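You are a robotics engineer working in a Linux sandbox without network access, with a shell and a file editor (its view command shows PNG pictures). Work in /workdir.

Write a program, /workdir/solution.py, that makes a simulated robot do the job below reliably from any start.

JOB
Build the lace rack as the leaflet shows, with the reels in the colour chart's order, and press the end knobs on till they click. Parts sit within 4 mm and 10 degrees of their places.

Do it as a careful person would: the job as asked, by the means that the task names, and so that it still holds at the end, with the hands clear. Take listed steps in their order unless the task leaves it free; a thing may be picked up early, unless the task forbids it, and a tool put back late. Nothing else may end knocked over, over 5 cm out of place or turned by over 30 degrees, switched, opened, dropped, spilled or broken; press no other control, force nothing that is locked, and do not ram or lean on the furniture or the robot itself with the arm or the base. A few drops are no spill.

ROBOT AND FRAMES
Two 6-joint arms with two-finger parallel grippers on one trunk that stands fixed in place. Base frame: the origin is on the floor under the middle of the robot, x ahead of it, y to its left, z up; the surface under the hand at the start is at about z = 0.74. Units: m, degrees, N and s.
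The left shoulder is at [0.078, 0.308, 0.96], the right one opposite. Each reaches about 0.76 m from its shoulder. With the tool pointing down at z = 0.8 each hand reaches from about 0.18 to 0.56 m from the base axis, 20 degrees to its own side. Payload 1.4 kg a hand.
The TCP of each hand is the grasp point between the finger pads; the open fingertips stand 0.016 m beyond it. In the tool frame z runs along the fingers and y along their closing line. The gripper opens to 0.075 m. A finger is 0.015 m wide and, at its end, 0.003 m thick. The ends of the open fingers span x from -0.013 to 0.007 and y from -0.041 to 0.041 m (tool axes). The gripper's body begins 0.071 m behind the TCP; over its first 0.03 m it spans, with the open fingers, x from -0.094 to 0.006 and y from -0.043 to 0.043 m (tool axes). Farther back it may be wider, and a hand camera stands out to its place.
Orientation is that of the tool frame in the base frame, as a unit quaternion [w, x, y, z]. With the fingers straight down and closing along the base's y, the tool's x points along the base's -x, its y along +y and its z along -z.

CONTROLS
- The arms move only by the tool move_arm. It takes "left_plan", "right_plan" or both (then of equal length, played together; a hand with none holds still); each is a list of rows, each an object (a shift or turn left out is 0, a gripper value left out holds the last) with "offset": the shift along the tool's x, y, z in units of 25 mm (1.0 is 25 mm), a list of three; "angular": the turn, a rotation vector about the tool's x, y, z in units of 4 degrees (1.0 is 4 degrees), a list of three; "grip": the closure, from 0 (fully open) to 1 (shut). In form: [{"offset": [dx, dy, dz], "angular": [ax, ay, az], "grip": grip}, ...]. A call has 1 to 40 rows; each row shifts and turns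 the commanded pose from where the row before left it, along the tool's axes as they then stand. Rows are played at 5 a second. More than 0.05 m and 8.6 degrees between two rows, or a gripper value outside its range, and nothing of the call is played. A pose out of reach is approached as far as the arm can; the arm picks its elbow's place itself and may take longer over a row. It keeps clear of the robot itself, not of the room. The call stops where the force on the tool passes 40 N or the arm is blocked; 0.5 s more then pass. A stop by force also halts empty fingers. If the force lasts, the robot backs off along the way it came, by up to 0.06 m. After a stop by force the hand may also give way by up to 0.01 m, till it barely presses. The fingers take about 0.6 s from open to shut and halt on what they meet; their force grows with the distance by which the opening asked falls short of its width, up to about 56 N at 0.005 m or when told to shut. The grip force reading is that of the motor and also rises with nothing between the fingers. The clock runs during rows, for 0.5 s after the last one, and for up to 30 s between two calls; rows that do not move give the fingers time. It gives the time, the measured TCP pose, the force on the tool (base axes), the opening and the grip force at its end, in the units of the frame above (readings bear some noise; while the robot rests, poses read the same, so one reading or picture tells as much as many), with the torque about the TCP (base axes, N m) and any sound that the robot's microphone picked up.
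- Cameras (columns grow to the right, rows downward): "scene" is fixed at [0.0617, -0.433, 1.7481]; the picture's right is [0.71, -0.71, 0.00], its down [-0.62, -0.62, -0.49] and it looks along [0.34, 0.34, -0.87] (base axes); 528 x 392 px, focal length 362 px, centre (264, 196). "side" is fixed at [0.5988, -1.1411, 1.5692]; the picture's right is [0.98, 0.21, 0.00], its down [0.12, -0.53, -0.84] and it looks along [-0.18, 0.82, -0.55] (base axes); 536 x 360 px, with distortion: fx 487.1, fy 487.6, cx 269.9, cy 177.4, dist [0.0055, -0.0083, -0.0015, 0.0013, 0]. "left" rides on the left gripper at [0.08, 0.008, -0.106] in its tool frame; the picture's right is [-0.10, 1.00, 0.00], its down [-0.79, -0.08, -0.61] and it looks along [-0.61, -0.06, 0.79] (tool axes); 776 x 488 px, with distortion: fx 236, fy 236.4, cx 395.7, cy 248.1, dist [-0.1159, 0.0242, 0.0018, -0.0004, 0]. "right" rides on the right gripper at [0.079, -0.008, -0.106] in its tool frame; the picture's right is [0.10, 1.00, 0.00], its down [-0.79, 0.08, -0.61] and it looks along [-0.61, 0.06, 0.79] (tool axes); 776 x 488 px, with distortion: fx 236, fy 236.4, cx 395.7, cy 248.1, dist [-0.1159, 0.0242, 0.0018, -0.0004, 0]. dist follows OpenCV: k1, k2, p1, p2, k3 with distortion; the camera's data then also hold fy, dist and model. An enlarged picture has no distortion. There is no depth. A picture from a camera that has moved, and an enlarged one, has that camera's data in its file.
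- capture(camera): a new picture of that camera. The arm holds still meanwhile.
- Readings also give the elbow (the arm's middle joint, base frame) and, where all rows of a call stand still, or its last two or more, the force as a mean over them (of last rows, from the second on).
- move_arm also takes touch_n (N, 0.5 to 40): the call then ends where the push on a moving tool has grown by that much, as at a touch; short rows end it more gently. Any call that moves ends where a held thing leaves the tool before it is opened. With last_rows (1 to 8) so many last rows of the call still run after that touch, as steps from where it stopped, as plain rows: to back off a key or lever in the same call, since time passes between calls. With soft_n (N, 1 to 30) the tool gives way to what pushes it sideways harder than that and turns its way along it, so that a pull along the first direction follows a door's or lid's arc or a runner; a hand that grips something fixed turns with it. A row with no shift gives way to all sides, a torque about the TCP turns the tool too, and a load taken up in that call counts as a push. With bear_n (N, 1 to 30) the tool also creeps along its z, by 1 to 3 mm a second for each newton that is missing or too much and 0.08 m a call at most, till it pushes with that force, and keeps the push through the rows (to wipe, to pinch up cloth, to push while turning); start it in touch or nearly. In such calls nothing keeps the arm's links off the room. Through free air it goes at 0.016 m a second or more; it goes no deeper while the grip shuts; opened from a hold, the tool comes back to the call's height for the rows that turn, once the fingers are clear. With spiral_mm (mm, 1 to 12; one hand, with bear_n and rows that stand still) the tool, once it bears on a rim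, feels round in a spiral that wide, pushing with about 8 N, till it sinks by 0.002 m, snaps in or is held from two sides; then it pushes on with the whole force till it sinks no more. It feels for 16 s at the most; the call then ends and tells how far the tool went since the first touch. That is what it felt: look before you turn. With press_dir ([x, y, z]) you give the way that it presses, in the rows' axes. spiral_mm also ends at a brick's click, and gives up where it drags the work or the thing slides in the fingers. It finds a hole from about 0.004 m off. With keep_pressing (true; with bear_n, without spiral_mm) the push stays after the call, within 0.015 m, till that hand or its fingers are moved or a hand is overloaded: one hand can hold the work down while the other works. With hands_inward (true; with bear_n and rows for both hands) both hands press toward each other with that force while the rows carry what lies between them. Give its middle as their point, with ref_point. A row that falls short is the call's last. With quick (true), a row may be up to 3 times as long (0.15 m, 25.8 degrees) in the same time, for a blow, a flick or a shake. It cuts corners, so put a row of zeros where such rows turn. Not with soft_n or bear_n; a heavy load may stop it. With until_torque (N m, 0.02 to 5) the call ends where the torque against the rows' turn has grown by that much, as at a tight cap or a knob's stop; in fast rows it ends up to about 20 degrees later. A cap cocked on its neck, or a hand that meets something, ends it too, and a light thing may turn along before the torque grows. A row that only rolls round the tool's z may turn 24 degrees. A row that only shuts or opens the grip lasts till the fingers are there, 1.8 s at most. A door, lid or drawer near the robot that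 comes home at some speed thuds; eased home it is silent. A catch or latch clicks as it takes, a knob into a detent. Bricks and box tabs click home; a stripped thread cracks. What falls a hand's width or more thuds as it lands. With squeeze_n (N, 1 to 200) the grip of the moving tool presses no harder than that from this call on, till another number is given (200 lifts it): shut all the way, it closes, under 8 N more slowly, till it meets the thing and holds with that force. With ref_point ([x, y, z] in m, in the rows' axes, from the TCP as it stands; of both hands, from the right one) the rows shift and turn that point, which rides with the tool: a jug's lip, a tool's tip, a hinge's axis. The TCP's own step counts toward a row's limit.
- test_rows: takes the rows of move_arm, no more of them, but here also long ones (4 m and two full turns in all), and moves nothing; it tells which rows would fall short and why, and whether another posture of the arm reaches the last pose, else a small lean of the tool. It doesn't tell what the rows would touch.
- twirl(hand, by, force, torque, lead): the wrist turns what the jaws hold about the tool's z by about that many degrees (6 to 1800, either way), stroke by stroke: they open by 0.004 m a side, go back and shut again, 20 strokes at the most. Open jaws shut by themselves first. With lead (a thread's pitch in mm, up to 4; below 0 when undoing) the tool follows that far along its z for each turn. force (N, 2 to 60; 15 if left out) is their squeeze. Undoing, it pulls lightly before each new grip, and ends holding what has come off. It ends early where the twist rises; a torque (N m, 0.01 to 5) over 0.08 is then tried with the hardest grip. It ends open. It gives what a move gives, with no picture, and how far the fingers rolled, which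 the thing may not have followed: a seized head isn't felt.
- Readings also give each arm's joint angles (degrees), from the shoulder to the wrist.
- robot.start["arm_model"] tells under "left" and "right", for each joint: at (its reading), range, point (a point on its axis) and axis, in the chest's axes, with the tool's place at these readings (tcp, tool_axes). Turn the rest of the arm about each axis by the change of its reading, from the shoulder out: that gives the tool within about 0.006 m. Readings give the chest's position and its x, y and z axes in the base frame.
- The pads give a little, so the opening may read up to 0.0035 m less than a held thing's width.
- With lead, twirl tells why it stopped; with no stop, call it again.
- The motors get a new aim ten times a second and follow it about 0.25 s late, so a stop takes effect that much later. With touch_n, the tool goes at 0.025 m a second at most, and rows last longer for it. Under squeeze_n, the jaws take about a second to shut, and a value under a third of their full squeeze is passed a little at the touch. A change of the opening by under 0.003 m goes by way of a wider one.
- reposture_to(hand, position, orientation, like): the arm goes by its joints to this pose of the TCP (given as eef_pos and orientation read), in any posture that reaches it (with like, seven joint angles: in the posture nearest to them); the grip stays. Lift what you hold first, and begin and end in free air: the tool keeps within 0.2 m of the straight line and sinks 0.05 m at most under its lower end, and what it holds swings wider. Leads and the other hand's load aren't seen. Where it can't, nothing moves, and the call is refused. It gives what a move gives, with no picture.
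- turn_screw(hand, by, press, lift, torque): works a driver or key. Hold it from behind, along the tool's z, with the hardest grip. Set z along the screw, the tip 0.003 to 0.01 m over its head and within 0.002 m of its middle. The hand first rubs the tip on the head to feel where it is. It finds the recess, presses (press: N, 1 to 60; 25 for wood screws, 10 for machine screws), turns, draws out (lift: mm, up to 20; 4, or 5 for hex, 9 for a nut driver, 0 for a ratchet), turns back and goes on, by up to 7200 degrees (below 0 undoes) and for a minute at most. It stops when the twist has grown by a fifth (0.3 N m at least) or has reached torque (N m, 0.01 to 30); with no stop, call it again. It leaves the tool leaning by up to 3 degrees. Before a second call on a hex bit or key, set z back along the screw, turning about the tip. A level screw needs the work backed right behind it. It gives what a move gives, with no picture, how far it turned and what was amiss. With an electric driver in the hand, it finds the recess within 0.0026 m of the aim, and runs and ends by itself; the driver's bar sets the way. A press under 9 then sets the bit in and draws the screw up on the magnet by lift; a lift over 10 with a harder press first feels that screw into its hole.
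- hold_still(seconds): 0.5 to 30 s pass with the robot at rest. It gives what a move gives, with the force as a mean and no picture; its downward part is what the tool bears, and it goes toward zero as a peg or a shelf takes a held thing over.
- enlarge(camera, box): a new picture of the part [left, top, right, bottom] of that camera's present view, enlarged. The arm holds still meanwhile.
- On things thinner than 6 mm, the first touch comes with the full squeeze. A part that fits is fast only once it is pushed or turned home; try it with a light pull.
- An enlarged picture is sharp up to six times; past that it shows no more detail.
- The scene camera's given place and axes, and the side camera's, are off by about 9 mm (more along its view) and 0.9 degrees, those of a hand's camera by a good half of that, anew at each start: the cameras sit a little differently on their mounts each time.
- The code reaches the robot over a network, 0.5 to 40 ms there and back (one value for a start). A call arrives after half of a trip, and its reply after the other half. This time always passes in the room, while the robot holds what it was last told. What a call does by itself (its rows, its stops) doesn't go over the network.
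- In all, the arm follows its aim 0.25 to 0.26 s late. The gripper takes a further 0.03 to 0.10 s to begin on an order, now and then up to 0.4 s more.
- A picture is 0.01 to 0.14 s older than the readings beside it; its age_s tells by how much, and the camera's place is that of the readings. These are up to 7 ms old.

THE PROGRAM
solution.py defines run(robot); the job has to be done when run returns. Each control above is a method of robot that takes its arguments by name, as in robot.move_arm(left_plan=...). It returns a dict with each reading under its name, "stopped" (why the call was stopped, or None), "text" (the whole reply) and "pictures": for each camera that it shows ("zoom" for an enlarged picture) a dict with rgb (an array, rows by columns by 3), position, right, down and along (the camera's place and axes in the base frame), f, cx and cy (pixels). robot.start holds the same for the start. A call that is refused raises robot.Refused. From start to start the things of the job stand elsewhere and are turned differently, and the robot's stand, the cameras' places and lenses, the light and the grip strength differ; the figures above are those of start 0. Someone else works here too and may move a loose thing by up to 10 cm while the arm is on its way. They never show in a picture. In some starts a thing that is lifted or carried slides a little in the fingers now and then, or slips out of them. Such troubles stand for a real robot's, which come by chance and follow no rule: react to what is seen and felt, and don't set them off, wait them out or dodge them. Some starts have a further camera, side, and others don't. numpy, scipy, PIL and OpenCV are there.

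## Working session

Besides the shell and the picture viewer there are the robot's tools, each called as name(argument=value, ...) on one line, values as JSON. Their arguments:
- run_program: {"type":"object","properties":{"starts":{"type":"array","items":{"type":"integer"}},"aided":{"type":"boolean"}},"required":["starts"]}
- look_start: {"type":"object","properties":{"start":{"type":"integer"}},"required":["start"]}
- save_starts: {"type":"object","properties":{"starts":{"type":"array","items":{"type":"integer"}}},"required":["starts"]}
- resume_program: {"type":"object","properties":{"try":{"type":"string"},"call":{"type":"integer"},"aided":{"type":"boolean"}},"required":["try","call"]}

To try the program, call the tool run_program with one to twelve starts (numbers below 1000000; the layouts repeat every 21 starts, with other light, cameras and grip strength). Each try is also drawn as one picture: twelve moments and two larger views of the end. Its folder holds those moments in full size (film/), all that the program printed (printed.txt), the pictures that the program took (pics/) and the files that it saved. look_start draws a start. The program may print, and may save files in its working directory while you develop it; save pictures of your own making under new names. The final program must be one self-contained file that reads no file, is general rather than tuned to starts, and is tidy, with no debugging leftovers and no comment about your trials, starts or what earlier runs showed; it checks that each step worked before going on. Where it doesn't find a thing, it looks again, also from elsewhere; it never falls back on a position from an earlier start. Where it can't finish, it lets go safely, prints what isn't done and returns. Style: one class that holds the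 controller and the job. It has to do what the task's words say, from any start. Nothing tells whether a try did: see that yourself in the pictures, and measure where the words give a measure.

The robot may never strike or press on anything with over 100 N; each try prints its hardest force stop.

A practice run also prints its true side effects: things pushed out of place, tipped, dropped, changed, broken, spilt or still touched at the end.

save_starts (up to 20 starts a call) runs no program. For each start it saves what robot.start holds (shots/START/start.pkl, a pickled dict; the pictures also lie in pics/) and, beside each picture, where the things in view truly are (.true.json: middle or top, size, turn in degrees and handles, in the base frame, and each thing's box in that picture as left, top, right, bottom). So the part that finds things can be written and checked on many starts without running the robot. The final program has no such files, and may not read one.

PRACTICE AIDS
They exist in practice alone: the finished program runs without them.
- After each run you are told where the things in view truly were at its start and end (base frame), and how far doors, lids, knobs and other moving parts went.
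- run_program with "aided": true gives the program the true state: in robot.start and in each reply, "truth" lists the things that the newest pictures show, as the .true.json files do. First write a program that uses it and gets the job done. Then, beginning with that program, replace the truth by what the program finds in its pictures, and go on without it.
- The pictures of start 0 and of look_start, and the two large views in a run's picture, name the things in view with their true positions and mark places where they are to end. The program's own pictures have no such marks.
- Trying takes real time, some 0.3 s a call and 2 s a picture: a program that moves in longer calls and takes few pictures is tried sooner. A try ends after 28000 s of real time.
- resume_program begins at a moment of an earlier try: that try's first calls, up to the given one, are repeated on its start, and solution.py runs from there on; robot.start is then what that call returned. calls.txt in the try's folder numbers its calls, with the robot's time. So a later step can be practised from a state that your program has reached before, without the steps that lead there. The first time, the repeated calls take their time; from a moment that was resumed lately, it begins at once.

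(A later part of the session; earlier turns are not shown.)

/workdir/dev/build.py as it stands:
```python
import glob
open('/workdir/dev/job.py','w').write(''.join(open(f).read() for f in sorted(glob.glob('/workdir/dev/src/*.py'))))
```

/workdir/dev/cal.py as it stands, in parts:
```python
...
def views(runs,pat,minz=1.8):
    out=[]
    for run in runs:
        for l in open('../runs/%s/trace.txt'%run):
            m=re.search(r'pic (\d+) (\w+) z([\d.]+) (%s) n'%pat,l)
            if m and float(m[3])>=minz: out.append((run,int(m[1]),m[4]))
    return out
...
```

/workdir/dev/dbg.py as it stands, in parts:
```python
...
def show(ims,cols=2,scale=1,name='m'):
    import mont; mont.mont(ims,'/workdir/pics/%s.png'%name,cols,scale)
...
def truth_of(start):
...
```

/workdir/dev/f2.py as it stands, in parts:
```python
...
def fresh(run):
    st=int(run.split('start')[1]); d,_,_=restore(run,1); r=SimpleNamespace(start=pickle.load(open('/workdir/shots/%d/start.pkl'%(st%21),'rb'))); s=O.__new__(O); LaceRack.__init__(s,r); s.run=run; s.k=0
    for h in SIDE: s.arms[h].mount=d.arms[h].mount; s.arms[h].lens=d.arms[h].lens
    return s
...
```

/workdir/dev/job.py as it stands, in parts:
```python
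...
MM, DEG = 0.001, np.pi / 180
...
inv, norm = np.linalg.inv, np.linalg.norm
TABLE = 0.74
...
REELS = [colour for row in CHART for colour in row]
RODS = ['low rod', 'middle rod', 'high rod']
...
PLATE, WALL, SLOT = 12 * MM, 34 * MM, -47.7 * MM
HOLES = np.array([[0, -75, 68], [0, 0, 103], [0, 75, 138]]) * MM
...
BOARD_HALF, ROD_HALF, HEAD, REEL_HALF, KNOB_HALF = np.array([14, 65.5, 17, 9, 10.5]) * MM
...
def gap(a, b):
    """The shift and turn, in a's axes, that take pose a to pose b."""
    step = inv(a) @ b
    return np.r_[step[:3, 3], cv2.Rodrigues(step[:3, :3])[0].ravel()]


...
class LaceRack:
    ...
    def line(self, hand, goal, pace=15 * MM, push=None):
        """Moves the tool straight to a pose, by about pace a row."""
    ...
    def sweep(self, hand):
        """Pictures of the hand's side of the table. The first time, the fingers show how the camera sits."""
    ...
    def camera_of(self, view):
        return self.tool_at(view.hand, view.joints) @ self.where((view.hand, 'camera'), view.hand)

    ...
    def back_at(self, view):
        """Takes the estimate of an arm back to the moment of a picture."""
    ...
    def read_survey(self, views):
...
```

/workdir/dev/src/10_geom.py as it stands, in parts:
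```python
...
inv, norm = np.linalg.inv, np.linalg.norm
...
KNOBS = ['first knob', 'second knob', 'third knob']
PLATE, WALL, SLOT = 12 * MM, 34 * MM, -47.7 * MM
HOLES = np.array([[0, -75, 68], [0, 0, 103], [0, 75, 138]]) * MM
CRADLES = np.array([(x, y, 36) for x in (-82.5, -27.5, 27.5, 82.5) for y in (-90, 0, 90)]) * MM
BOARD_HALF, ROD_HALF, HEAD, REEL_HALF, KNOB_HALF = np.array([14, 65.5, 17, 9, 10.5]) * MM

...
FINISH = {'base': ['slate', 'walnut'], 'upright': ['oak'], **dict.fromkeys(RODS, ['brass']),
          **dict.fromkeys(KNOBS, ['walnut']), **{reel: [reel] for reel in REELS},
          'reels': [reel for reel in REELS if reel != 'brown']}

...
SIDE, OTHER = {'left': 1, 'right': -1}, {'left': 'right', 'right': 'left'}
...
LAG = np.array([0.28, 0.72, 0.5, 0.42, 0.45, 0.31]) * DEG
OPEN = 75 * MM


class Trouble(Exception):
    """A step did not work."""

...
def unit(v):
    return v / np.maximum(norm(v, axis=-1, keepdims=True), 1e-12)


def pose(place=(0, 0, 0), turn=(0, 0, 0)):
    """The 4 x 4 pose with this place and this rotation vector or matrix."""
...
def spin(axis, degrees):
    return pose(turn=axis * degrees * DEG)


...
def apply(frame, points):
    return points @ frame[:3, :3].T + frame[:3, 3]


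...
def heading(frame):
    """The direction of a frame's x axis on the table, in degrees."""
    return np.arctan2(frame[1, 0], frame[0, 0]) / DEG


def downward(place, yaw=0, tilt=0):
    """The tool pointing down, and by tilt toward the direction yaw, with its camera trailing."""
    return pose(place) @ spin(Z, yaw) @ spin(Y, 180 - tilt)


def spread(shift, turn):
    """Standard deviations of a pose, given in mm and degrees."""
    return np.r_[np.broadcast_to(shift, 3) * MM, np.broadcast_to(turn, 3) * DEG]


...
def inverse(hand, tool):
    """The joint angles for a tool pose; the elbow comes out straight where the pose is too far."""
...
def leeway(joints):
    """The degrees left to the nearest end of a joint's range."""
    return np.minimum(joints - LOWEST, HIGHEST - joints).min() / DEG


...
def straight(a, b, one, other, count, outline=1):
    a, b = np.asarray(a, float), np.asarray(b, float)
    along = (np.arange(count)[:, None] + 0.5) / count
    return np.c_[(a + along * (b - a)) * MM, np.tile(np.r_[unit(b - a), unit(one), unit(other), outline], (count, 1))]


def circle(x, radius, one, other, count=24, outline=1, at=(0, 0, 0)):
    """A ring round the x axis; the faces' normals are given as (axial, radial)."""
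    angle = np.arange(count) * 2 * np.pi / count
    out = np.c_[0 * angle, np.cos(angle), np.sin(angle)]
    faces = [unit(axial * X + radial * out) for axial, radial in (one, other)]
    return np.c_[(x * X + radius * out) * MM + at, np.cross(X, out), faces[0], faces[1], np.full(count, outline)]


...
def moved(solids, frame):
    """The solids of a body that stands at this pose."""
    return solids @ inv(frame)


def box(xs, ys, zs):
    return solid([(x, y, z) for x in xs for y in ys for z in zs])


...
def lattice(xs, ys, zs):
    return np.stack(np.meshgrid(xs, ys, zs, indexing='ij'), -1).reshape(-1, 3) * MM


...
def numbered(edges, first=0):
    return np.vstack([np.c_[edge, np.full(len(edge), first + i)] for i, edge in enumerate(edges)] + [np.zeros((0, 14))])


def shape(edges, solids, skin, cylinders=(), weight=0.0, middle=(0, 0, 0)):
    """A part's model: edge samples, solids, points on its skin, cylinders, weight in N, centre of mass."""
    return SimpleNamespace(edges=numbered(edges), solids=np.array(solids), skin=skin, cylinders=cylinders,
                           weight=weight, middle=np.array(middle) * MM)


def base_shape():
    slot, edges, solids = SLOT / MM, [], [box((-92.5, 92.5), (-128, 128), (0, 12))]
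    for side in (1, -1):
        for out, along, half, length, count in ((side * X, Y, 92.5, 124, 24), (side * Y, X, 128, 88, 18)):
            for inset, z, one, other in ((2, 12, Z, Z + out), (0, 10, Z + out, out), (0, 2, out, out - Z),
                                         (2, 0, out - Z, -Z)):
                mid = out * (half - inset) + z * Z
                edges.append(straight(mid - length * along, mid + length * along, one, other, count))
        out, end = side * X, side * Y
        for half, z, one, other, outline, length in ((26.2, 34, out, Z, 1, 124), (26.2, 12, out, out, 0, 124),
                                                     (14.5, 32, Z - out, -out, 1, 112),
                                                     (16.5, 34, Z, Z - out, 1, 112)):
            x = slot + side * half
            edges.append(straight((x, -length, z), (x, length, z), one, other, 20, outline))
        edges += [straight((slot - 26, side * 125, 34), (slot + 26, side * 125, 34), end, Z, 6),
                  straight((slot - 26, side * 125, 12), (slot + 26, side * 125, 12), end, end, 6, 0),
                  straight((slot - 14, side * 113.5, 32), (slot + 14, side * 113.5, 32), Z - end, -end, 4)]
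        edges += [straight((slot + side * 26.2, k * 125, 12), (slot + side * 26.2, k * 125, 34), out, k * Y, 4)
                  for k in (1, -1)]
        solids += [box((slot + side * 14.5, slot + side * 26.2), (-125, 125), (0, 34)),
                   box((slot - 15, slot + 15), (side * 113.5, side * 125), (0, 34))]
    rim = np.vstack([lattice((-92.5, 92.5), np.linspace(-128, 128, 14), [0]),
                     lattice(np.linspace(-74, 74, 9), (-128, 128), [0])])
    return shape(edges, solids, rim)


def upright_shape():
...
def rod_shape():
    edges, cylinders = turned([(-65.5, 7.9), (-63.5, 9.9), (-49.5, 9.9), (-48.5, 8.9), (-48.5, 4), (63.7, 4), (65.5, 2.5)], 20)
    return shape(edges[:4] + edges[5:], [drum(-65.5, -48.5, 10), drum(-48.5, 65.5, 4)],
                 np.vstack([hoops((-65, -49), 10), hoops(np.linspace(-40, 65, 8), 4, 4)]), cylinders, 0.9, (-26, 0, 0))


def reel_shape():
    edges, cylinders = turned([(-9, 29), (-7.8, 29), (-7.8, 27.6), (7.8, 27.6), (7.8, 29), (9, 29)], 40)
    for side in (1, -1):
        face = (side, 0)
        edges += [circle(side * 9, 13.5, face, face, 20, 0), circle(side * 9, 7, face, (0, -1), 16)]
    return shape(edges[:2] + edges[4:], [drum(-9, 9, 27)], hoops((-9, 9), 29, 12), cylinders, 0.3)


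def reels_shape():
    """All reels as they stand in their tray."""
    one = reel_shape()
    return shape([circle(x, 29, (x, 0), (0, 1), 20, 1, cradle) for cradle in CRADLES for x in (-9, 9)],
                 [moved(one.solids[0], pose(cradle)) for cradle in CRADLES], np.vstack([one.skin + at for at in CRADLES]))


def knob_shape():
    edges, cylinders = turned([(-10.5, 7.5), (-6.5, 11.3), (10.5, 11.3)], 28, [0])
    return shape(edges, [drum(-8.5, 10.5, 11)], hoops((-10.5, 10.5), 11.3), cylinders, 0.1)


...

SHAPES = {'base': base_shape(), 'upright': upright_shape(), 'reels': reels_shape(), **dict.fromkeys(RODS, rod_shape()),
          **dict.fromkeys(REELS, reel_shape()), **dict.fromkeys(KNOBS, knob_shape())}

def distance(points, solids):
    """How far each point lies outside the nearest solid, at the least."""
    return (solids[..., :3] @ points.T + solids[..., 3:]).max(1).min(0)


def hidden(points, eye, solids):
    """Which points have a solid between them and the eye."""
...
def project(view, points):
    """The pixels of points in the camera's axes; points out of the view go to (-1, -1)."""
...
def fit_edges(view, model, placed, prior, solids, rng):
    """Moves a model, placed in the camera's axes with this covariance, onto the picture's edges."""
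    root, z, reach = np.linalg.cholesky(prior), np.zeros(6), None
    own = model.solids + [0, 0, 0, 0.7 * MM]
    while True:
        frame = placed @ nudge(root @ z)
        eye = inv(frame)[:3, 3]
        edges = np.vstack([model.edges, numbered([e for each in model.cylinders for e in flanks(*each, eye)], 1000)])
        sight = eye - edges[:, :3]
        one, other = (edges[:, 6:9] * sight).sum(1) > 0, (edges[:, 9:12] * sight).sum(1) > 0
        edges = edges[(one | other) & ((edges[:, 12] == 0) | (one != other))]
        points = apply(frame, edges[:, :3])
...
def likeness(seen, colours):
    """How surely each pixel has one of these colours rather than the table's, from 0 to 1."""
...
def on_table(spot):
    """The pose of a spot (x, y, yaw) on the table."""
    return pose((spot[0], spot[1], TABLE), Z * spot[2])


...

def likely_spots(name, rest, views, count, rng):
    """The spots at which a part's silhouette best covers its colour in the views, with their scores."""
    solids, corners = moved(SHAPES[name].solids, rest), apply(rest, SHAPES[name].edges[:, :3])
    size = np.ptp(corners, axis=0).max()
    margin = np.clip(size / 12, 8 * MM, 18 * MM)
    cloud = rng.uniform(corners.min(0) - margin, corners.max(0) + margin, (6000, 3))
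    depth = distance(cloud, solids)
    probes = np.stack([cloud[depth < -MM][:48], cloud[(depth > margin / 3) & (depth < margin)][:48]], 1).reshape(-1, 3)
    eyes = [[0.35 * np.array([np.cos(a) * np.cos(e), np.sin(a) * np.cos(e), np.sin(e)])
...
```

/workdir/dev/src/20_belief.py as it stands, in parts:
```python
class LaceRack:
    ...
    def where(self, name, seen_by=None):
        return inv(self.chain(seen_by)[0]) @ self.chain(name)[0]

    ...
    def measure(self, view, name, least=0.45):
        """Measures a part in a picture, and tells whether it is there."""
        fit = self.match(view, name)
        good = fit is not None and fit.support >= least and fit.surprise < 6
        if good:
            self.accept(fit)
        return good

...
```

View /workdir/pics/m.png

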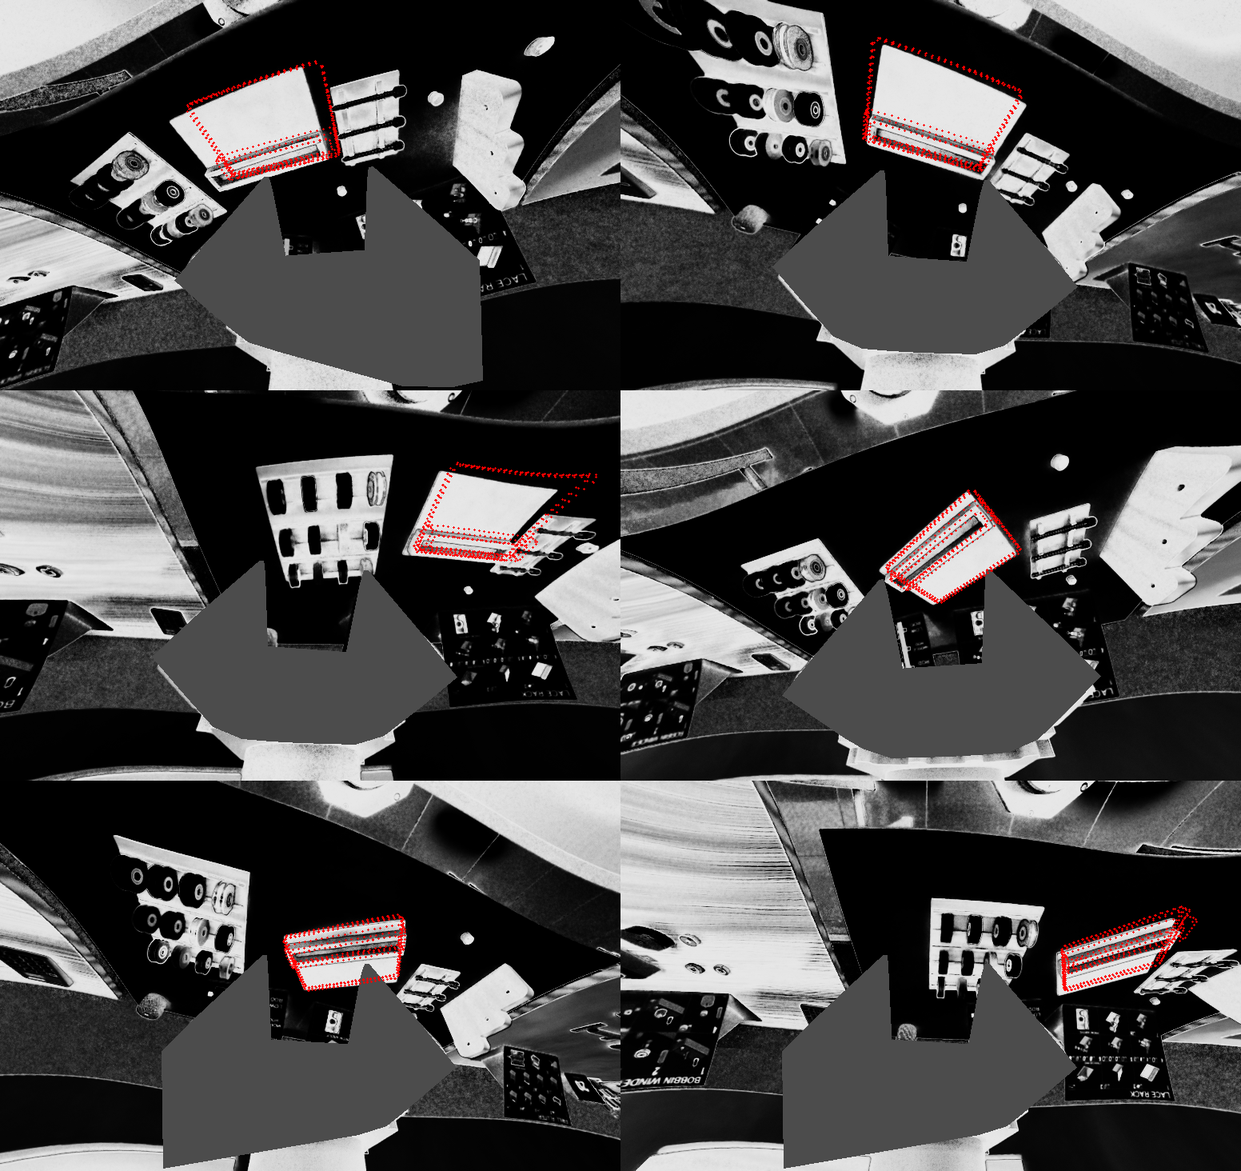

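```bash
cd /workdir/dev
cat > p1.py <<'E'
from dbg import *
for st in range(20):
    T=truth_of(st); b=T['base']; u=T['upright']; r=T[RODS[1]]; c=np.mean([T[k][:3,3] for k in REELS],0)
    print(st,'base',(b[:2,3]*1000).round(),round(heading(b)),'| up',(u[:2,3]*1000).round(),round(heading(u)),'| rods',(r[:2,3]*1000).round(),round(heading(r)),(apply(inv(r),np.array([T[k][:3,3] for k in RODS]))[:,:2]*1000).round().tolist(),'| reels',(c[:2]*1000).round(),round(heading(T['red'])))
E
python3 p1.py; cat ../runs/010_start2/printed.txt | head -40
```

```text
0 base [478.  57.] 29 | up [452. 457.] -93 | rods [501. 307.] -83 [[0.0, -56.0], [0.0, 0.0], [-0.0, 53.0]] | reels [ 482. -297.] 90
1 base [427. 104.] -108 | up [501. 532.] -99 | rods [360. 357.] -62 [[-1.0, -56.0], [0.0, 0.0], [-0.0, 53.0]] | reels [ 455. -206.] 66
2 base [442. -61.] 1 | up [424. 374.] -91 | rods [460. 247.] -89 [[-1.0, -56.0], [0.0, 0.0], [1.0, 54.0]] | reels [ 341. -340.] 84
3 base [430.  93.] -91 | up [413. 520.] -96 | rods [427. 288.] -104 [[-0.0, -57.0], [0.0, 0.0], [1.0, 54.0]] | reels [ 419. -212.] 101
4 base [404. 132.] 85 | up [496. 577.] -71 | rods [509. 399.] -98 [[-0.0, -57.0], [0.0, 0.0], [-0.0, 53.0]] | reels [ 442. -201.] 89
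5 base [460.  96.] 83 | up [540. 531.] -91 | rods [577. 303.] -88 [[0.0, -56.0], [0.0, 0.0], [-0.0, 54.0]] | reels [ 515. -257.] 78
6 base [412. 119.] -180 | up [460. 601.] -110 | rods [580. 386.] -95 [[-0.0, -56.0], [0.0, 0.0], [-1.0, 54.0]] | reels [ 477. -184.] 73
7 base [358. -50.] 178 | up [475. 382.] -84 | rods [405. 167.] -93 [[-0.0, -56.0], [0.0, -0.0], [-1.0, 54.0]] | reels [ 398. -361.] 98
8 base [507.  49.] -17 | up [473. 441.] -105 | rods [500. 286.] -83 [[-1.0, -56.0], [0.0, 0.0], [1.0, 54.0]] | reels [ 392. -300.] 92
9 base [380. -97.] -117 | up [454. 384.] -91 | rods [302. 225.] -65 [[0.0, -56.0], [0.0, 0.0], [0.0, 53.0]] | reels [ 394. -395.] 77
10 base [515. -62.] 175 | up [407. 402.] -53 | rods [548. 169.] -99 [[-0.0, -57.0], [0.0, 0.0], [-0.0, 54.0]] | reels [ 422. -333.] 92
11 base [388.  70.] 110 | up [360. 482.] -123 | rods [453. 328.] -90 [[0.0, -56.0], [0.0, 0.0], [1.0, 54.0]] | reels [ 354. -274.] 92
12 base [537.  52.] 5 | up [488. 554.] -70 | rods [639. 371.] -82 [[0.0, -57.0], [0.0, 0.0], [0.0, 53.0]] | reels [ 499. -270.] 110
13 base [398.  73.] -50 | up [445. 477.] -97 | rods [405. 336.] -90 [[0.0, -56.0], [0.0, 0.0], [1.0, 54.0]] | reels [ 374. -257.] 114
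14 base [433. 144.] 175 | up [412. 536.] -103 | rods [476. 385.] -87 [[-1.0, -56.0], [0.0, 0.0], [1.0, 53.0]] | reels [ 409. -208.] 67
15 base [535.  46.] -103 | up [537. 444.] -62 | rods [486. 263.] -82 [[-1.0, -55.0], [-0.0, 0.0], [1.0, 54.0]] | reels [ 475. -318.] 107
16 base [455.  89.] -151 | up [498. 547.] -101 | rods [565. 386.] -87 [[0.0, -56.0], [-0.0, 0.0], [1.0, 54.0]] | reels [ 482. -273.] 87
17 base [308.   6.] 174 | up [402. 480.] -109 | rods [464. 253.] -105 [[0.0, -56.0], [0.0, 0.0], [-1.0, 54.0]] | reels [ 382. -321.] 86
18 base [565. -53.] 4 | up [514. 370.] -84 | rods [519. 245.] -90 [[-1.0, -56.0], [0.0, 0.0], [0.0, 54.0]] | reels [ 443. -422.] 78
19 base [ 515. -101.] 71 | up [385. 319.] -94 | rods [514. 200.] -86 [[-1.0, -56.0], [0.0, 0.0], [-0.0, 54.0]] | reels [ 424. -385.] 83
grip 0.0128 56.9
grip 0.03 0.6
grip 0.0542 55.4
grip 0.0751 1.4
t: 53.4
left_eef_pos: [0.3054, 0.3827, 0.9599]
left_orientation: [-0.005, -0.001, 1.0, 0.003]
left_force: [0.0, -0.7, 0.3]
left_wrist_torque: [0.0, 0.01, -0.04]
left_grip_width: 0.075
left_grip_force: 0.0
left_joint angles: [-15.6, 6.9, 0.0, 101.9, 71.6, 90.6, -15.6]
left_elbow: [0.1103, 0.3119, 1.2216]
right_eef_pos: [0.3657, -0.0721, 0.83]
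right_orientation: [0.004, 0.711, -0.703, -0.006]
right_force: [-1.9, -1.3, -0.9]
right_wrist_torque: [0.08, -0.03, -0.06]
right_grip_width: 0.0749
right_grip_force: 0.0
right_joint angles: [41.4, 37.1, 0.0, 90.1, 53.3, 89.3, -49.2]
right_elbow: [0.1903, -0.1803, 1.1702]
right joints allow a turn about the tool's z of: [170.0, -60.0]
chest position: [-0.0, 0.0002, 0.96]
chest axes: [[1.0, 0.0, 0.0], [0.0, 1.0, 0.0], [0.0, 0.0, 1.0]]
```

```bash
cd /workdir/dev; cat > p2.py <<'E'
from dbg import *
def head(t): 
    c=6*np.cos(t*DEG)+16*np.sin(t*DEG); return downward(np.array([-51.5-c,0,4])*MM,180,-t)
def rodat(l,d): return pose((SLOT,0,PLATE))@pose(HOLES[l]+(d*MM-BOARD_HALF-ROD_HALF)*X)
rolls=[spin(X,a) for a in range(-30,31,10)]
def lee(h,B,locs,hold,rolls=rolls): return max(min(leeway(inverse(h,B@l@r@hold)) for l in locs)-abs(gap(np.eye(4),r)[3]/DEG)*0.15 for r in rolls)
def all_(B):
    o={}
    o['up']=lee('left',B,[pose((SLOT,0,PLATE)),pose((SLOT,0,PLATE+.06))],downward(np.array([0,10,121])*MM,90,15),[np.eye(4)])
    for l in(0,2):
        o['shaft%d'%l]=lee('left',B,[rodat(l,-55),rodat(l,38)],downward(np.array([13,0,9])*MM,180,-20))
        o['h35_%d'%l]=lee('left',B,[rodat(l,38),rodat(l,116)],head(35))
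        o['h55_%d'%l]=lee('left',B,[rodat(l,114)],head(55))
        tip=rodat(l,114)@pose(ROD_HALF*X)
        o['reel%d'%l]=max(lee('right',B,[tip@pose(.035*X),tip@pose(-.068*X)],f@downward(np.array([0,0,28])*MM,90,0)@pose(3*MM*X)) for f in(np.eye(4),spin(Z,180)))
        o['knob%d'%l]=lee('right',B,[tip@pose((.055,0,.026))@spin(Z,180),tip@spin(Z,180)],pose(-12.5*MM*X)@spin(Y,123))
    return o
for yaw in(-82.5,-90,-97.5,-105,-112.5):
    print('yaw',yaw)
    for y in(0.14,0.11,0.08,0.05,0.02,-0.01,-0.04):
        row=[]
        for x in(0.31,0.34,0.37,0.40,0.43,0.46):
            o=all_(pose((x,y,TABLE))@spin(Z,yaw)); k=min(o,key=o.get); row.append('%4.0f %-7s'%(o[k],k))
        print('%5.2f'%y,' '.join(row))
E
python3 p2.py
```

```text
yaw -82.5
 0.14  -12 reel2    -12 reel2    -12 reel2    -11 reel2    -11 reel2    -10 reel2  
 0.11    8 shaft0     7 reel2    -12 reel2    -12 reel2    -11 reel2    -10 reel2  
 0.08    1 shaft0     2 shaft0     3 shaft0    -9 reel2    -12 reel2    -11 reel2  
 0.05   -7 shaft0    -5 shaft0    -3 shaft0    -1 shaft0    -2 reel2    -11 reel2  
 0.02  -17 h55_0    -13 h55_0    -10 h55_0     -7 h55_0     -5 shaft0    -4 shaft0 
-0.01  -25 h35_0    -20 h35_0    -17 h35_0    -14 h35_0    -12 h35_0     -9 h35_0  
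-0.04  -33 h35_0    -28 h35_0    -24 h35_0    -20 h35_0    -17 h35_0    -15 h35_0  
yaw -90
 0.14  -12 reel2    -12 reel2    -12 reel2    -12 reel2    -11 reel2    -10 reel2  
 0.11   14 reel2      3 reel2    -12 reel2    -12 reel2    -12 reel2    -11 reel2  
 0.08   10 shaft0    11 shaft0    12 reel2    -12 reel2    -12 reel2    -11 reel2  
 0.05    3 shaft0     5 shaft0     6 shaft0     7 shaft0   -12 reel2    -12 reel2  
 0.02   -3 shaft0    -1 shaft0     1 shaft0     3 shaft0     4 shaft0   -12 reel2  
-0.01  -10 h55_0     -7 shaft0    -4 shaft0    -2 shaft0    -0 shaft0     1 shaft0 
-0.04  -17 h35_0    -13 h35_0    -10 h35_0     -7 h35_0     -5 shaft0    -4 up     
yaw -97.5
 0.14   -2 reel2     -6 reel2    -10 reel2    -12 reel2    -12 reel2    -11 reel2  
 0.11    9 reel2     -4 reel2    -12 reel2    -12 reel2    -12 reel2    -11 reel2  
 0.08    7 knob0     14 knob0      8 reel2    -12 reel2    -12 reel2    -12 reel2  
 0.05    5 knob0     12 knob0     16 shaft0    13 reel2    -12 reel2    -12 reel2  
 0.02    5 knob0      8 shaft0    10 shaft0    12 shaft0    14 shaft0   -12 reel2  
-0.01    1 shaft0     3 shaft0     5 shaft0     7 shaft0     9 shaft0     9 up     
-0.04   -5 shaft0    -2 shaft0     1 shaft0     3 shaft0     4 shaft0   -10 up     
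yaw -105
 0.14    1 reel2    -12 reel2    -12 reel2    -12 reel2    -12 reel2    -11 reel2  
 0.11    3 knob0      2 reel2     -2 reel2     -9 reel2    -12 reel2    -12 reel2  
 0.08   -1 knob0      5 knob0      3 reel2     -9 reel2    -12 reel2    -12 reel2  
 0.05   -4 knob0      3 knob0     10 knob0      9 reel2    -12 reel2    -12 reel2  
 0.02   -5 knob0      2 knob0      9 knob0     17 knob0     11 reel2    -12 reel2  
-0.01   -5 knob0      2 knob0     10 knob0     17 shaft0    16 up         7 up     
-0.04   -4 knob0      4 knob0     10 shaft0    12 shaft0    10 up       -10 up     
yaw -112.5
 0.14  -13 reel2    -12 reel2    -12 reel2    -12 reel2    -12 reel2    -17 h55_2  
 0.11    4 knob0      2 reel2     -7 reel2    -12 reel2    -12 reel2    -15 h55_2  
 0.08   -2 knob0      1 knob0      5 reel2      1 reel2    -12 reel2    -13 h55_2  
 0.05   -8 knob0     -4 knob0      3 knob0      4 reel2     -5 reel2     -8 reel2  
 0.02  -13 knob0     -6 knob0      0 knob0      7 knob0      7 reel2    -12 reel2  
-0.01  -14 knob0     -8 knob0     -1 knob0      7 knob0     14 knob0      1 up     
-0.04  -14 knob0     -7 knob0      0 knob0      7 knob0      8 up       -10 up     
```

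```bash
cd /workdir/dev; cat > t2.py <<'E'
from f2 import *
# tray geometry from overhead-ish views: overlay candidates
s=fresh('014_start4'); s.verbose=False; views={h:s.sweep(h) for h in SIDE}; s.read_survey(views); T=truth_of(4)
def rect(v,F,half,z,sc=3000):
    g=np.stack(np.meshgrid(np.arange(-half[0],half[0],1/sc),np.arange(half[1],-half[1],-1/sc)),-1); P=np.dstack([g,np.full(g.shape[:2],z)])
    px=project(v,apply(inv(s.camera_of(v))@F,P)).astype(np.float32); im=cv2.remap(v.rgb,px[...,0],px[...,1],cv2.INTER_CUBIC)
    for k in range(-15,16):
        cv2.line(im,(int((k*.01+half[0])*sc),0),(int((k*.01+half[0])*sc),12 if k%5 else 24),(255,0,0)); cv2.line(im,(0,int((k*.01+half[1])*sc)),(12 if k%5 else 24,int((k*.01+half[1])*sc)),(255,0,0))
    return im
c=np.mean([s.where(k)[:3,3] for k in REELS],0); F=pose((*c[:2],TABLE))@spin(Z,heading(s.where('red')))
R=sorted([s.where(k) for k in RODS],key=lambda t:t[0,3])[1]; G=pose((*R[:2,3],TABLE))@spin(Z,heading(R))
show([rect(views['right'][0],F,(.15,.17),.003,2000),rect(views['right'][2],F,(.15,.17),.003,2000),rect(views['left'][0],G,(.1,.11),.003),rect(views['left'][1],G,(.1,.11),.003)],4,0.7)
E
python3 t2.py
```

```text
Traceback (most recent call last):
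  File "/workdir/dev/t2.py", line 10, in <module>
    c=np.mean([s.where(k)[:3,3] for k in REELS],0); F=pose((*c[:2],TABLE))@spin(Z,heading(s.where('red')))
               ~~~~~~~^^^
  File "/workdir/dev/job.py", line 597, in where
    return inv(self.chain(seen_by)[0]) @ self.chain(name)[0]
                                         ~~~~~~~~~~^^^^^^
  File "/workdir/dev/job.py", line 584, in chain
    parent, local = (self.parent[name], self.local[name]) if name in SHAPES else (name[0], self.arms[name[0]].mount)
                     ~~~~~~~~~~~^^^^^^
KeyError: 'red'
```

View /workdir/pics/m.png

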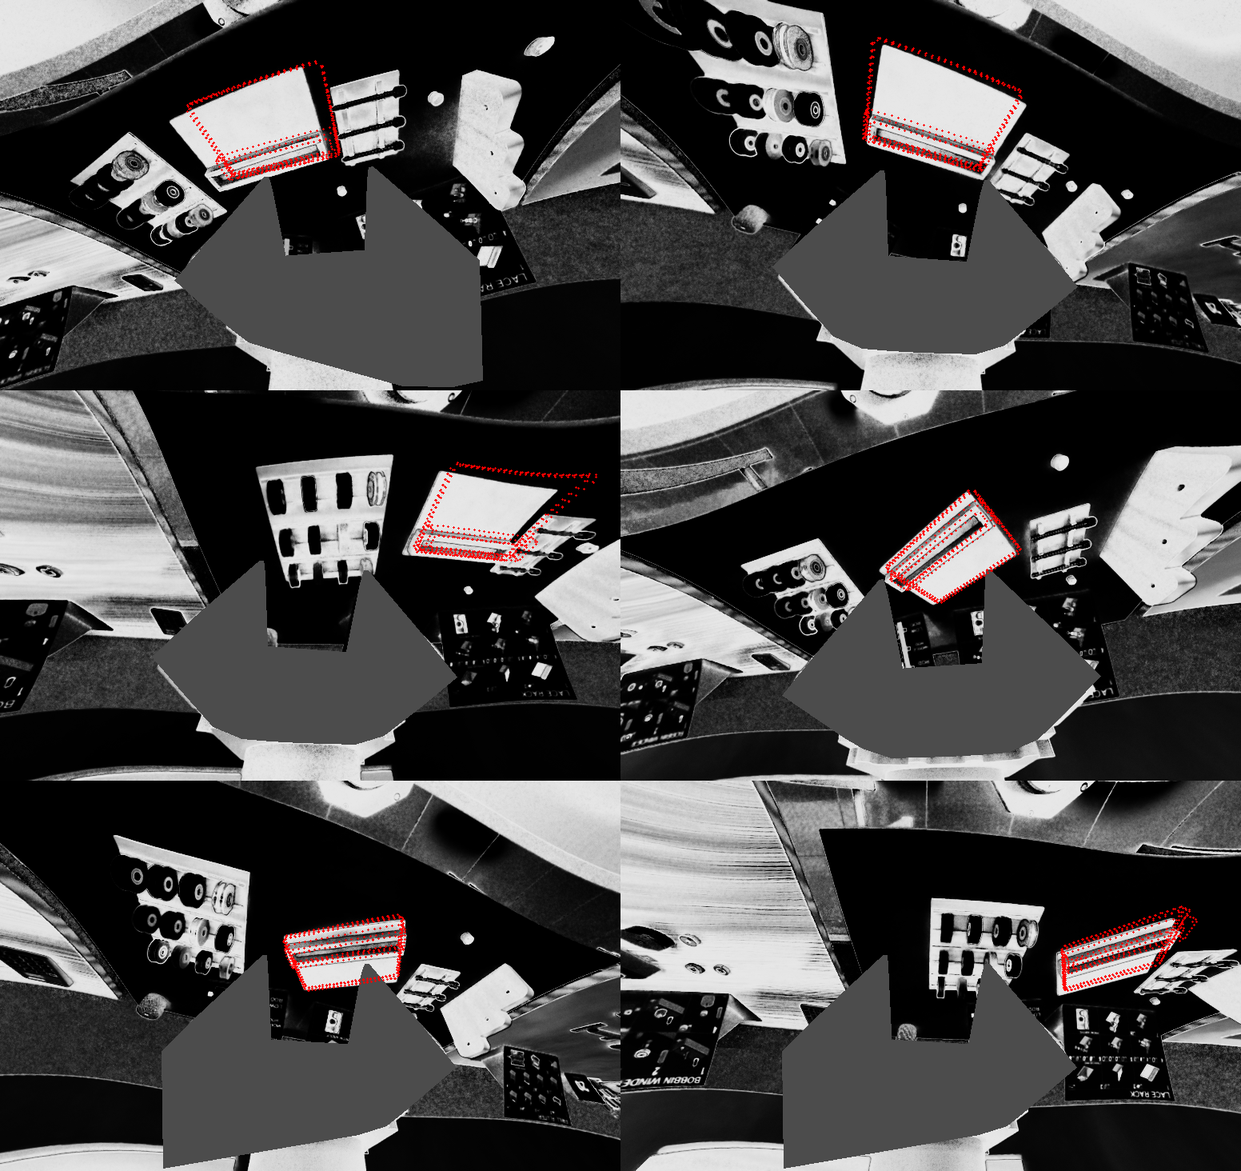

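```bash
cd /workdir/dev; python3 - <<'E'
s=open('t2.py').read()
s=s.replace("s.read_survey(views); T=truth_of(4)","""T=truth_of(4)
for n in T: s.put(n,None,T[n],spread(0.5,0.3))
for h,ks in(('left',(2,1,0)),('right',(2,0,1))):
    for k in ks:
        v=views[h][k]
        with s.back_at(v):
            for n in ['base','upright']+(REELS if h=='right' else RODS): s.measure(v,n,0.6)
""")
open('t2.py','w').write(s)
E
python3 t2.py && echo ok
```

```text
ok
```

View /workdir/pics/m.png

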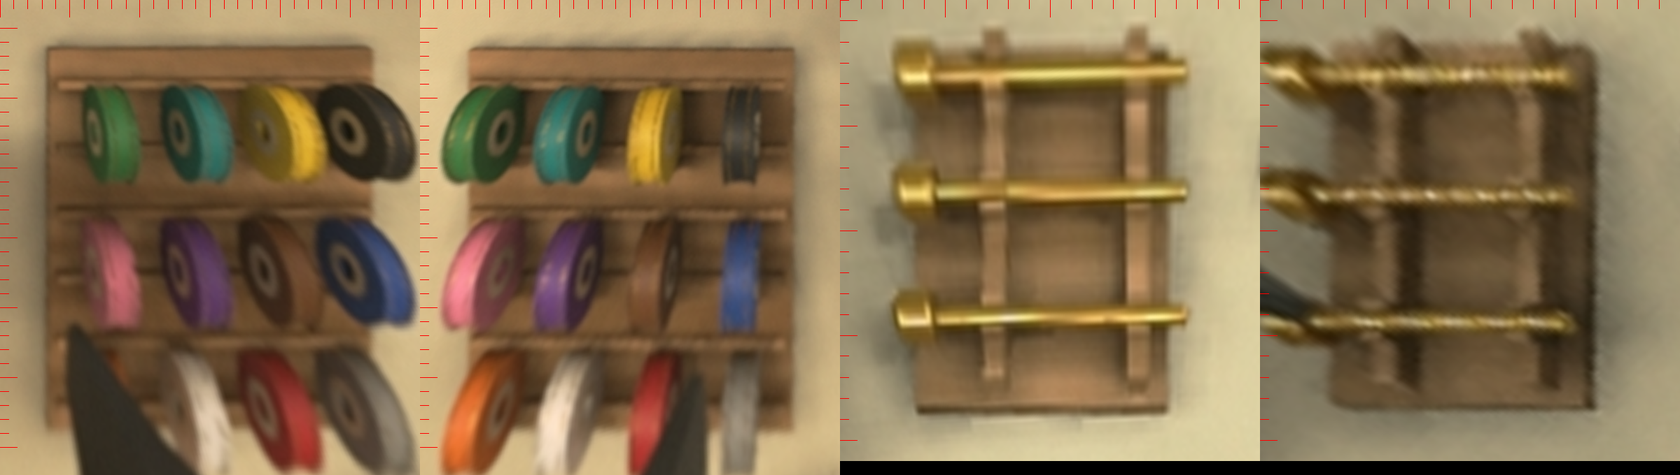

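```bash
cd /workdir/dev; python3 - <<'E'
p='src/10_geom.py'; s=open(p).read()
s=s.replace("""CRADLES = np.array([(x, y, 36) for x in (-82.5, -27.5, 27.5, 82.5) for y in (-90, 0, 90)]) * MM
""","""CRADLES = {'reel tray': np.array([(x, y, 36) for x in (-82.5, -27.5, 27.5, 82.5) for y in (-90, 0, 90)]) * MM,
           'rod tray': np.array([(4, y, 24) for y in (-55, 0, 55)]) * MM}
""")
s=s.replace("""          'reels': [reel for reel in REELS if reel != 'brown']}""","""          'reel tray': ['oak'] + REELS, 'rod tray': ['oak', 'brass']}""")
s=s.replace("""OPEN = 75 * MM
""","""OPEN = 75 * MM

# Places of the base (x, y, yaw) at which the left hand reaches all rods' heads and the right hand their tips.
STATIONS = np.array([[350, 80, -97], [370, 50, -97], [390, 20, -103], [410, -10, -105]]) * [MM, MM, DEG]
""")
s=s.replace('''def shape(edges, solids, skin, cylinders=(), weight=0.0, middle=(0, 0, 0)):
    """A part's model: edge samples, solids, points on its skin, cylinders, weight in N, centre of mass."""
    return SimpleNamespace(edges=numbered(edges), solids=np.array(solids), skin=skin, cylinders=cylinders,
                           weight=weight, middle=np.array(middle) * MM)
''','''def shape(edges, solids, skin, cylinders=(), weight=0.0, middle=(0, 0, 0), contents=()):
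    """A part's model: edge samples, solids, points on its skin, cylinders, weight in N, centre of mass."""
    return SimpleNamespace(edges=numbered(edges), solids=np.array(solids), skin=skin, cylinders=cylinders,
                           weight=weight, middle=np.array(middle) * MM, filled=np.array(solids + list(contents)))


def rim(length, width):
    """Points round a rectangle on the table, given by its half sizes."""
    return np.vstack([lattice((-length, length), np.linspace(-width, width, 15), [0]),
                      lattice(np.linspace(-length, length, 13)[1:-1], (-width, width), [0])])
''')
s=s.replace('''    rim = np.vstack([lattice((-92.5, 92.5), np.linspace(-128, 128, 14), [0]),
                     lattice(np.linspace(-74, 74, 9), (-128, 128), [0])])
    return shape(edges, solids, rim)
''','''    return shape(edges, solids, rim(92.5, 128))
''')
old=s[s.index("def reels_shape():"):s.index("def knob_shape():")]
s=s.replace(old,'''def tray_shape(length, width, cradles, content, marks):
    """A board of these half sizes, with a content's solids and some of its edges in each cradle."""
    edges = [np.c_[mark[:, :3] + cradle, mark[:, 3:]] for cradle in cradles for mark in marks]
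    for out, along, half, span in ((X, Y, length, width), (-X, Y, length, width), (Y, X, width, length),
                                   (-Y, X, width, length)):
        for z, other in ((6, Z), (0, -Z)):
            edges.append(straight(out * half - along * span + z * Z, out * half + along * span + z * Z, out, other, 30))
    return shape(edges, [box((-length, length), (-width, width), (0, 6))], rim(length, width),
                 contents=[moved(each, pose(cradle)) for cradle in cradles for each in content.solids])


''')
old=s[s.index("SHAPES = {"):s.index("def distance(")]
s=s.replace(old,'''SHAPES = {'base': base_shape(), 'upright': upright_shape(), **dict.fromkeys(RODS, rod_shape()),
          **dict.fromkeys(REELS, reel_shape()), **dict.fromkeys(KNOBS, knob_shape()),
          'reel tray': tray_shape(116, 136.5, CRADLES['reel tray'], reel_shape(),
                                  [circle(x, 29, (x, 0), (0, 1), 14) for x in (-9, 9)]),
          'rod tray': tray_shape(60, 87, CRADLES['rod tray'], rod_shape(),
                                 [straight((-48, y, 0), (65, y, 0), Z, Z, 10, 0) for y in (-4, 4)]
                                 + [circle(x, 10, (x + 57, 0), (0, 1), 14) for x in (-65, -49)])}


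''')
s=s.replace("own = model.solids + [0, 0, 0, 0.7 * MM]","own = model.filled + [0, 0, 0, 0.7 * MM]")
old=s[s.index("def likely_spots("):]
s=s.replace(old,'''def likely_spots(name, rest, view, count, rng):
    """The spots at which a part's silhouette best covers its colour in a picture, with their scores."""
    solids, corners = moved(SHAPES[name].filled, rest), apply(rest, SHAPES[name].edges[:, :3])
    size = np.ptp(corners, axis=0).max()
    margin = np.clip(size / 12, 8 * MM, 18 * MM)
    cloud = rng.uniform(corners.min(0) - margin, corners.max(0) + margin, (6000, 3))
    depth = distance(cloud, solids)
    probes = np.stack([cloud[depth < -MM][:48], cloud[(depth > margin / 3) & (depth < margin)][:48]], 1).reshape(-1, 3)
    eyes = [[0.35 * np.array([np.cos(a) * np.cos(e), np.sin(a) * np.cos(e), np.sin(e)])
             for e in np.arange(5, 90, 10) * DEG] for a in np.arange(0, 360, 15) * DEG]
    covered = np.array([[hidden(3 * probes - 2 * eye, eye, solids) for eye in row] for row in eyes])
    chart = np.where(view.free, likeness(view.tints, FINISH[name]), -1)

    def sample(points):
        pixels = np.rint(project(view, apply(inv(view.camera), points))).astype(int)
        return np.where(pixels[..., 0] > 0, chart[pixels[..., 1], pixels[..., 0]], -1)

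    def score(spots, used):
        place = np.c_[spots[:, :2], np.full(len(spots), TABLE)]
        flat = np.exp(1j * spots[:, 2:]) * (probes[:used, 0] + 1j * probes[:used, 1])
        values = sample(place[:, None] + np.stack([flat.real, flat.imag, 0 * flat.real + probes[:used, 2]], -1))
        eye = unit(view.camera[:3, 3] - place)
        around = np.rint((np.arctan2(eye[:, 1], eye[:, 0]) - spots[:, 2]) / (15 * DEG)).astype(int) % 24
        inside = covered[around, (np.arcsin(eye[:, 2]) / (10 * DEG)).astype(int).clip(0, 8), :used]
        inside, outside = inside & (values >= 0), ~inside & (values >= 0)
        return ((values * inside).sum(1) / (inside.sum(1) + 0.1 * used)
                - ((values * outside).sum(1) + 0.01 * used) / (outside.sum(1) + 0.03 * used))

    grid = lattice(np.arange(120, 780, 4), np.arange(-720, 780, 4), [TABLE / MM + corners[:, 2].mean() / MM])
    grid = grid[norm(grid[:, :2] - view.camera[:2, 3], axis=1) < 0.42]
    middle = sample(grid)
    best = np.argsort(-middle * rng.uniform(0.4, 1, len(grid)))[:min(1500, (middle > 0.4).sum())]
    yaws = np.arange(0, 360, 360 if abs(rest[2, 0]) > 0.9 else 6 if size > 0.1 else 20) * DEG
    spots = np.c_[np.repeat(grid[best, :2], len(yaws), 0), np.tile(yaws, len(best))]
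    for used, kept in ((12, 8000), (32, 2500), (96, 1000)):
        spots = spots[np.argsort(-score(spots, used))[:kept]]
    found = []
    while len(spots) and len(found) < count:
        spot, scale = spots[0], np.array([margin, margin, 3 * margin / size]) / 2
        for shrink in (1, 0.5, 0.25):
            near = np.vstack([spot, spot + rng.normal(size=(80, 3)) * scale * shrink])
            scores = score(near, 96)
            spot = near[np.argmax(scores)]
        found.append((scores.max(), spot))
        other_way = np.cos(spots[:, 2] - spots[0, 2]) < 0.7 if size > 0.1 else False
        spots = spots[(norm(spots[:, :2] - spots[0, :2], axis=1) > max(size / 4, 25 * MM)) | other_way]
    return found


# ---------------------------------------------------------------- the base's way over the table

def spot_of(frame):
    return np.r_[frame[:2, 3], heading(frame) * DEG]


def room_round_base(spots, points):
    """How far the nearest of these points is from the base's rim, at each spot of the base."""
    local = (points[:, 0] - spots[..., :1] + 1j * (points[:, 1] - spots[..., 1:2])) * np.exp(-1j * spots[..., 2:])
    return np.maximum(np.abs(local.real) - 92.5 * MM, np.abs(local.imag) - 128 * MM).min(-1, initial=1)


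def plan_slide(start, fixed, movable):
    """The spots that lead the base to a station, well clear of fixed points and if it can of movable ones."""
    def apart(spot):
        miss = spots - spot
        return np.hypot(norm(miss[..., :2], axis=-1), 0.25 * np.sin(miss[..., 2] / 2)) / (10 * MM)

    spots = lattice(np.arange(260, 660, 10), np.arange(-200, 250, 10), np.arange(-180, 180, 7.5)) * [1, 1, DEG / MM]
    size = (40, 45, 48)
    rooms = [np.concatenate([room_round_base(some, points) for some in np.split(spots, 40)]) for points in (fixed, movable)]
    far = spots[:, 0] + np.abs(np.cos(spots[:, 2])) * 92.5 * MM + np.abs(np.sin(spots[:, 2])) * 128 * MM
    toll = (1 + (np.maximum(25 * MM - rooms[0], 0) / (5 * MM)) ** 2 + 2.0 * (rooms[1] < 20 * MM)
            + (np.maximum(0.33 - spots[:, 0], 0) / (10 * MM)) ** 2 + np.maximum(far - 0.57, 0) / (20 * MM))
    cells = np.arange(len(spots))
    steps = np.rint(lattice((-1, 0, 1), (-1, 0, 1), (-1, 0, 1))[:13] / MM).astype(int)
    ends = [np.ravel_multi_index(np.unravel_index(cells, size) + step[:, None], size, ('clip', 'clip', 'wrap'))
            for step in steps]
    costs = [norm(step * [1, 1, 1.6]) * (toll + toll[end]) / 2 for step, end in zip(steps, ends)]
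    first = int(np.argmin(apart(start)))
    graph = coo_matrix((np.concatenate(costs), (np.tile(cells, 13), np.concatenate(ends))), (len(cells),) * 2)
    cost, before = dijkstra(graph, False, first, True)
    cost += 6 * np.min([apart(station) for station in STATIONS], 0) ** 2 + 8 * toll
    cost[first] -= 25
    way = [int(np.argmin(cost))]
    while way[-1] != first:
        way.append(before[way[-1]])
    return np.vstack([start, spots[way[-2::-1]] if len(way) > 1 else spots[:0]])
''')
open(p,'w').write(s)
E
python3 build.py; cat > p3.py <<'E'
from dbg import *
ims=[]
holds=[downward((SLOT+20.4*MM,0,WALL),yaw,t) for yaw in(90,-90) for t in(-15,0,15,30)]
for st in range(20):
    T=truth_of(st); c=np.mean([T[k][:3,3] for k in REELS],0); T['reel tray']=pose((*c[:2],TABLE))@spin(Z,heading(T['red'])); T['rod tray']=T[RODS[1]]@pose((-.004,0,-.024))
    P=np.vstack([apply(T[k],SHAPES[k].skin) for k in ['upright','reel tray','rod tray']+RODS]); t0=time.time()
    way=plan_slide(spot_of(T['base']),P,np.zeros((0,3))); r=room_round_base(way,P); legs=[]; i=0
    while i<len(way)-1:
        best=(0,0)
        for h in SIDE:
            for k,g in enumerate(holds):
                L=np.array([leeway(inverse(h,on_table(w)@g)) for w in way[i:]]+[-1]); n=int(np.argmax(L<8))
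                if n: best=max(best,(n,round(L[:n].min()),h,k))
        legs.append(best)
        if best[0]<2: break
        i+=best[0]-1
    print(st,len(way),(way[-1]*[1000,1000,1/DEG]).round(),'room start %.0f min %.0f end %.0f'%(r[0]/MM,r.min()/MM,r[-1]/MM),legs,'%.1fs'%(time.time()-t0))
    im=np.full((260,420,3),255,np.uint8); px=lambda p:np.c_[(0.65-p[:,1])*350,(0.8-p[:,0])*350].astype(np.int32)
    for j,w in enumerate(way): cv2.polylines(im,[cv2.convexHull(px(apply(on_table(w),SHAPES['base'].skin)))],True,(255,0,0) if j==0 else (0,160,0) if j==len(way)-1 else (200,200,200))
    for p in px(P): cv2.circle(im,tuple(map(int,p)),1,(0,0,0),-1)
    cv2.putText(im,str(st),(5,20),0,0.7,(0,0,255),2); ims.append(im)
show(ims,4,0.9)
E
python3 p3.py
```

```text
0 18 [370.  50. -98.] room start 21 min 21 end 101 [(18, 23, 'right', 3)] 1.4s
1 9 [350.  80. -98.] room start 34 min 26 end 26 [(9, 42, 'left', 2)] 1.7s
2 15 [ 410.  -10. -105.] room start 32 min 30 end 90 [(15, 48, 'right', 3)] 1.7s
3 9 [350.  80. -98.] room start 25 min 25 end 47 [(9, 42, 'left', 2)] 1.7s
4 25 [350.  80. -98.] room start 110 min 42 end 52 [(19, 9, 'left', 4), (7, 44, 'left', 1)] 1.8s
5 26 [350.  80. -98.] room start 54 min 23 end 84 [(20, 17, 'right', 7), (7, 42, 'left', 2)] 2.0s
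6 13 [350.  90. -98.] room start 24 min 24 end 25 [(13, 41, 'left', 2)] 1.7s
7 15 [410. -20. -98.] room start 25 min 19 end 23 [(15, 49, 'left', 3)] 1.9s
8 19 [370.  50. -98.] room start 14 min 14 end 81 [(19, 41, 'right', 3)] 1.8s
9 10 [ 410.  -10. -105.] room start 44 min 35 end 35 [(10, 50, 'left', 3)] 1.6s
10 20 [ 410.  -10. -105.] room start 18 min 18 end 45 [(16, 12, 'right', 7), (5, 56, 'left', 3)] 1.5s
11 20 [ 390.   20. -105.] room start 49 min 27 end 51 [(18, 10, 'right', 6), (3, 56, 'left', 2)] 1.6s
12 22 [370.  50. -98.] room start 42 min 35 end 69 [(22, 9, 'right', 3)] 1.6s
13 7 [370.  50. -98.] room start 39 min 39 end 41 [(7, 45, 'right', 3)] 1.6s
14 13 [350.  80. -98.] room start 44 min 28 end 37 [(13, 41, 'left', 2)] 1.5s
15 17 [370.  50. -98.] room start 26 min 26 end 56 [(17, 36, 'left', 3)] 1.6s
16 10 [370.  50. -98.] room start 61 min 61 end 93 [(10, 47, 'left', 2)] 1.4s
17 13 [ 410.  -10. -105.] room start 69 min 31 end 76 [(13, 50, 'left', 2)] 1.6s
18 25 [ 410.  -10. -105.] room start 100 min 29 end 105 [(25, 26, 'right', 3)] 1.7s
19 33 [ 410.  -10. -105.] room start 64 min 26 end 56 [(17, 11, 'right', 5), (17, 39, 'right', 3)] 1.6s
```

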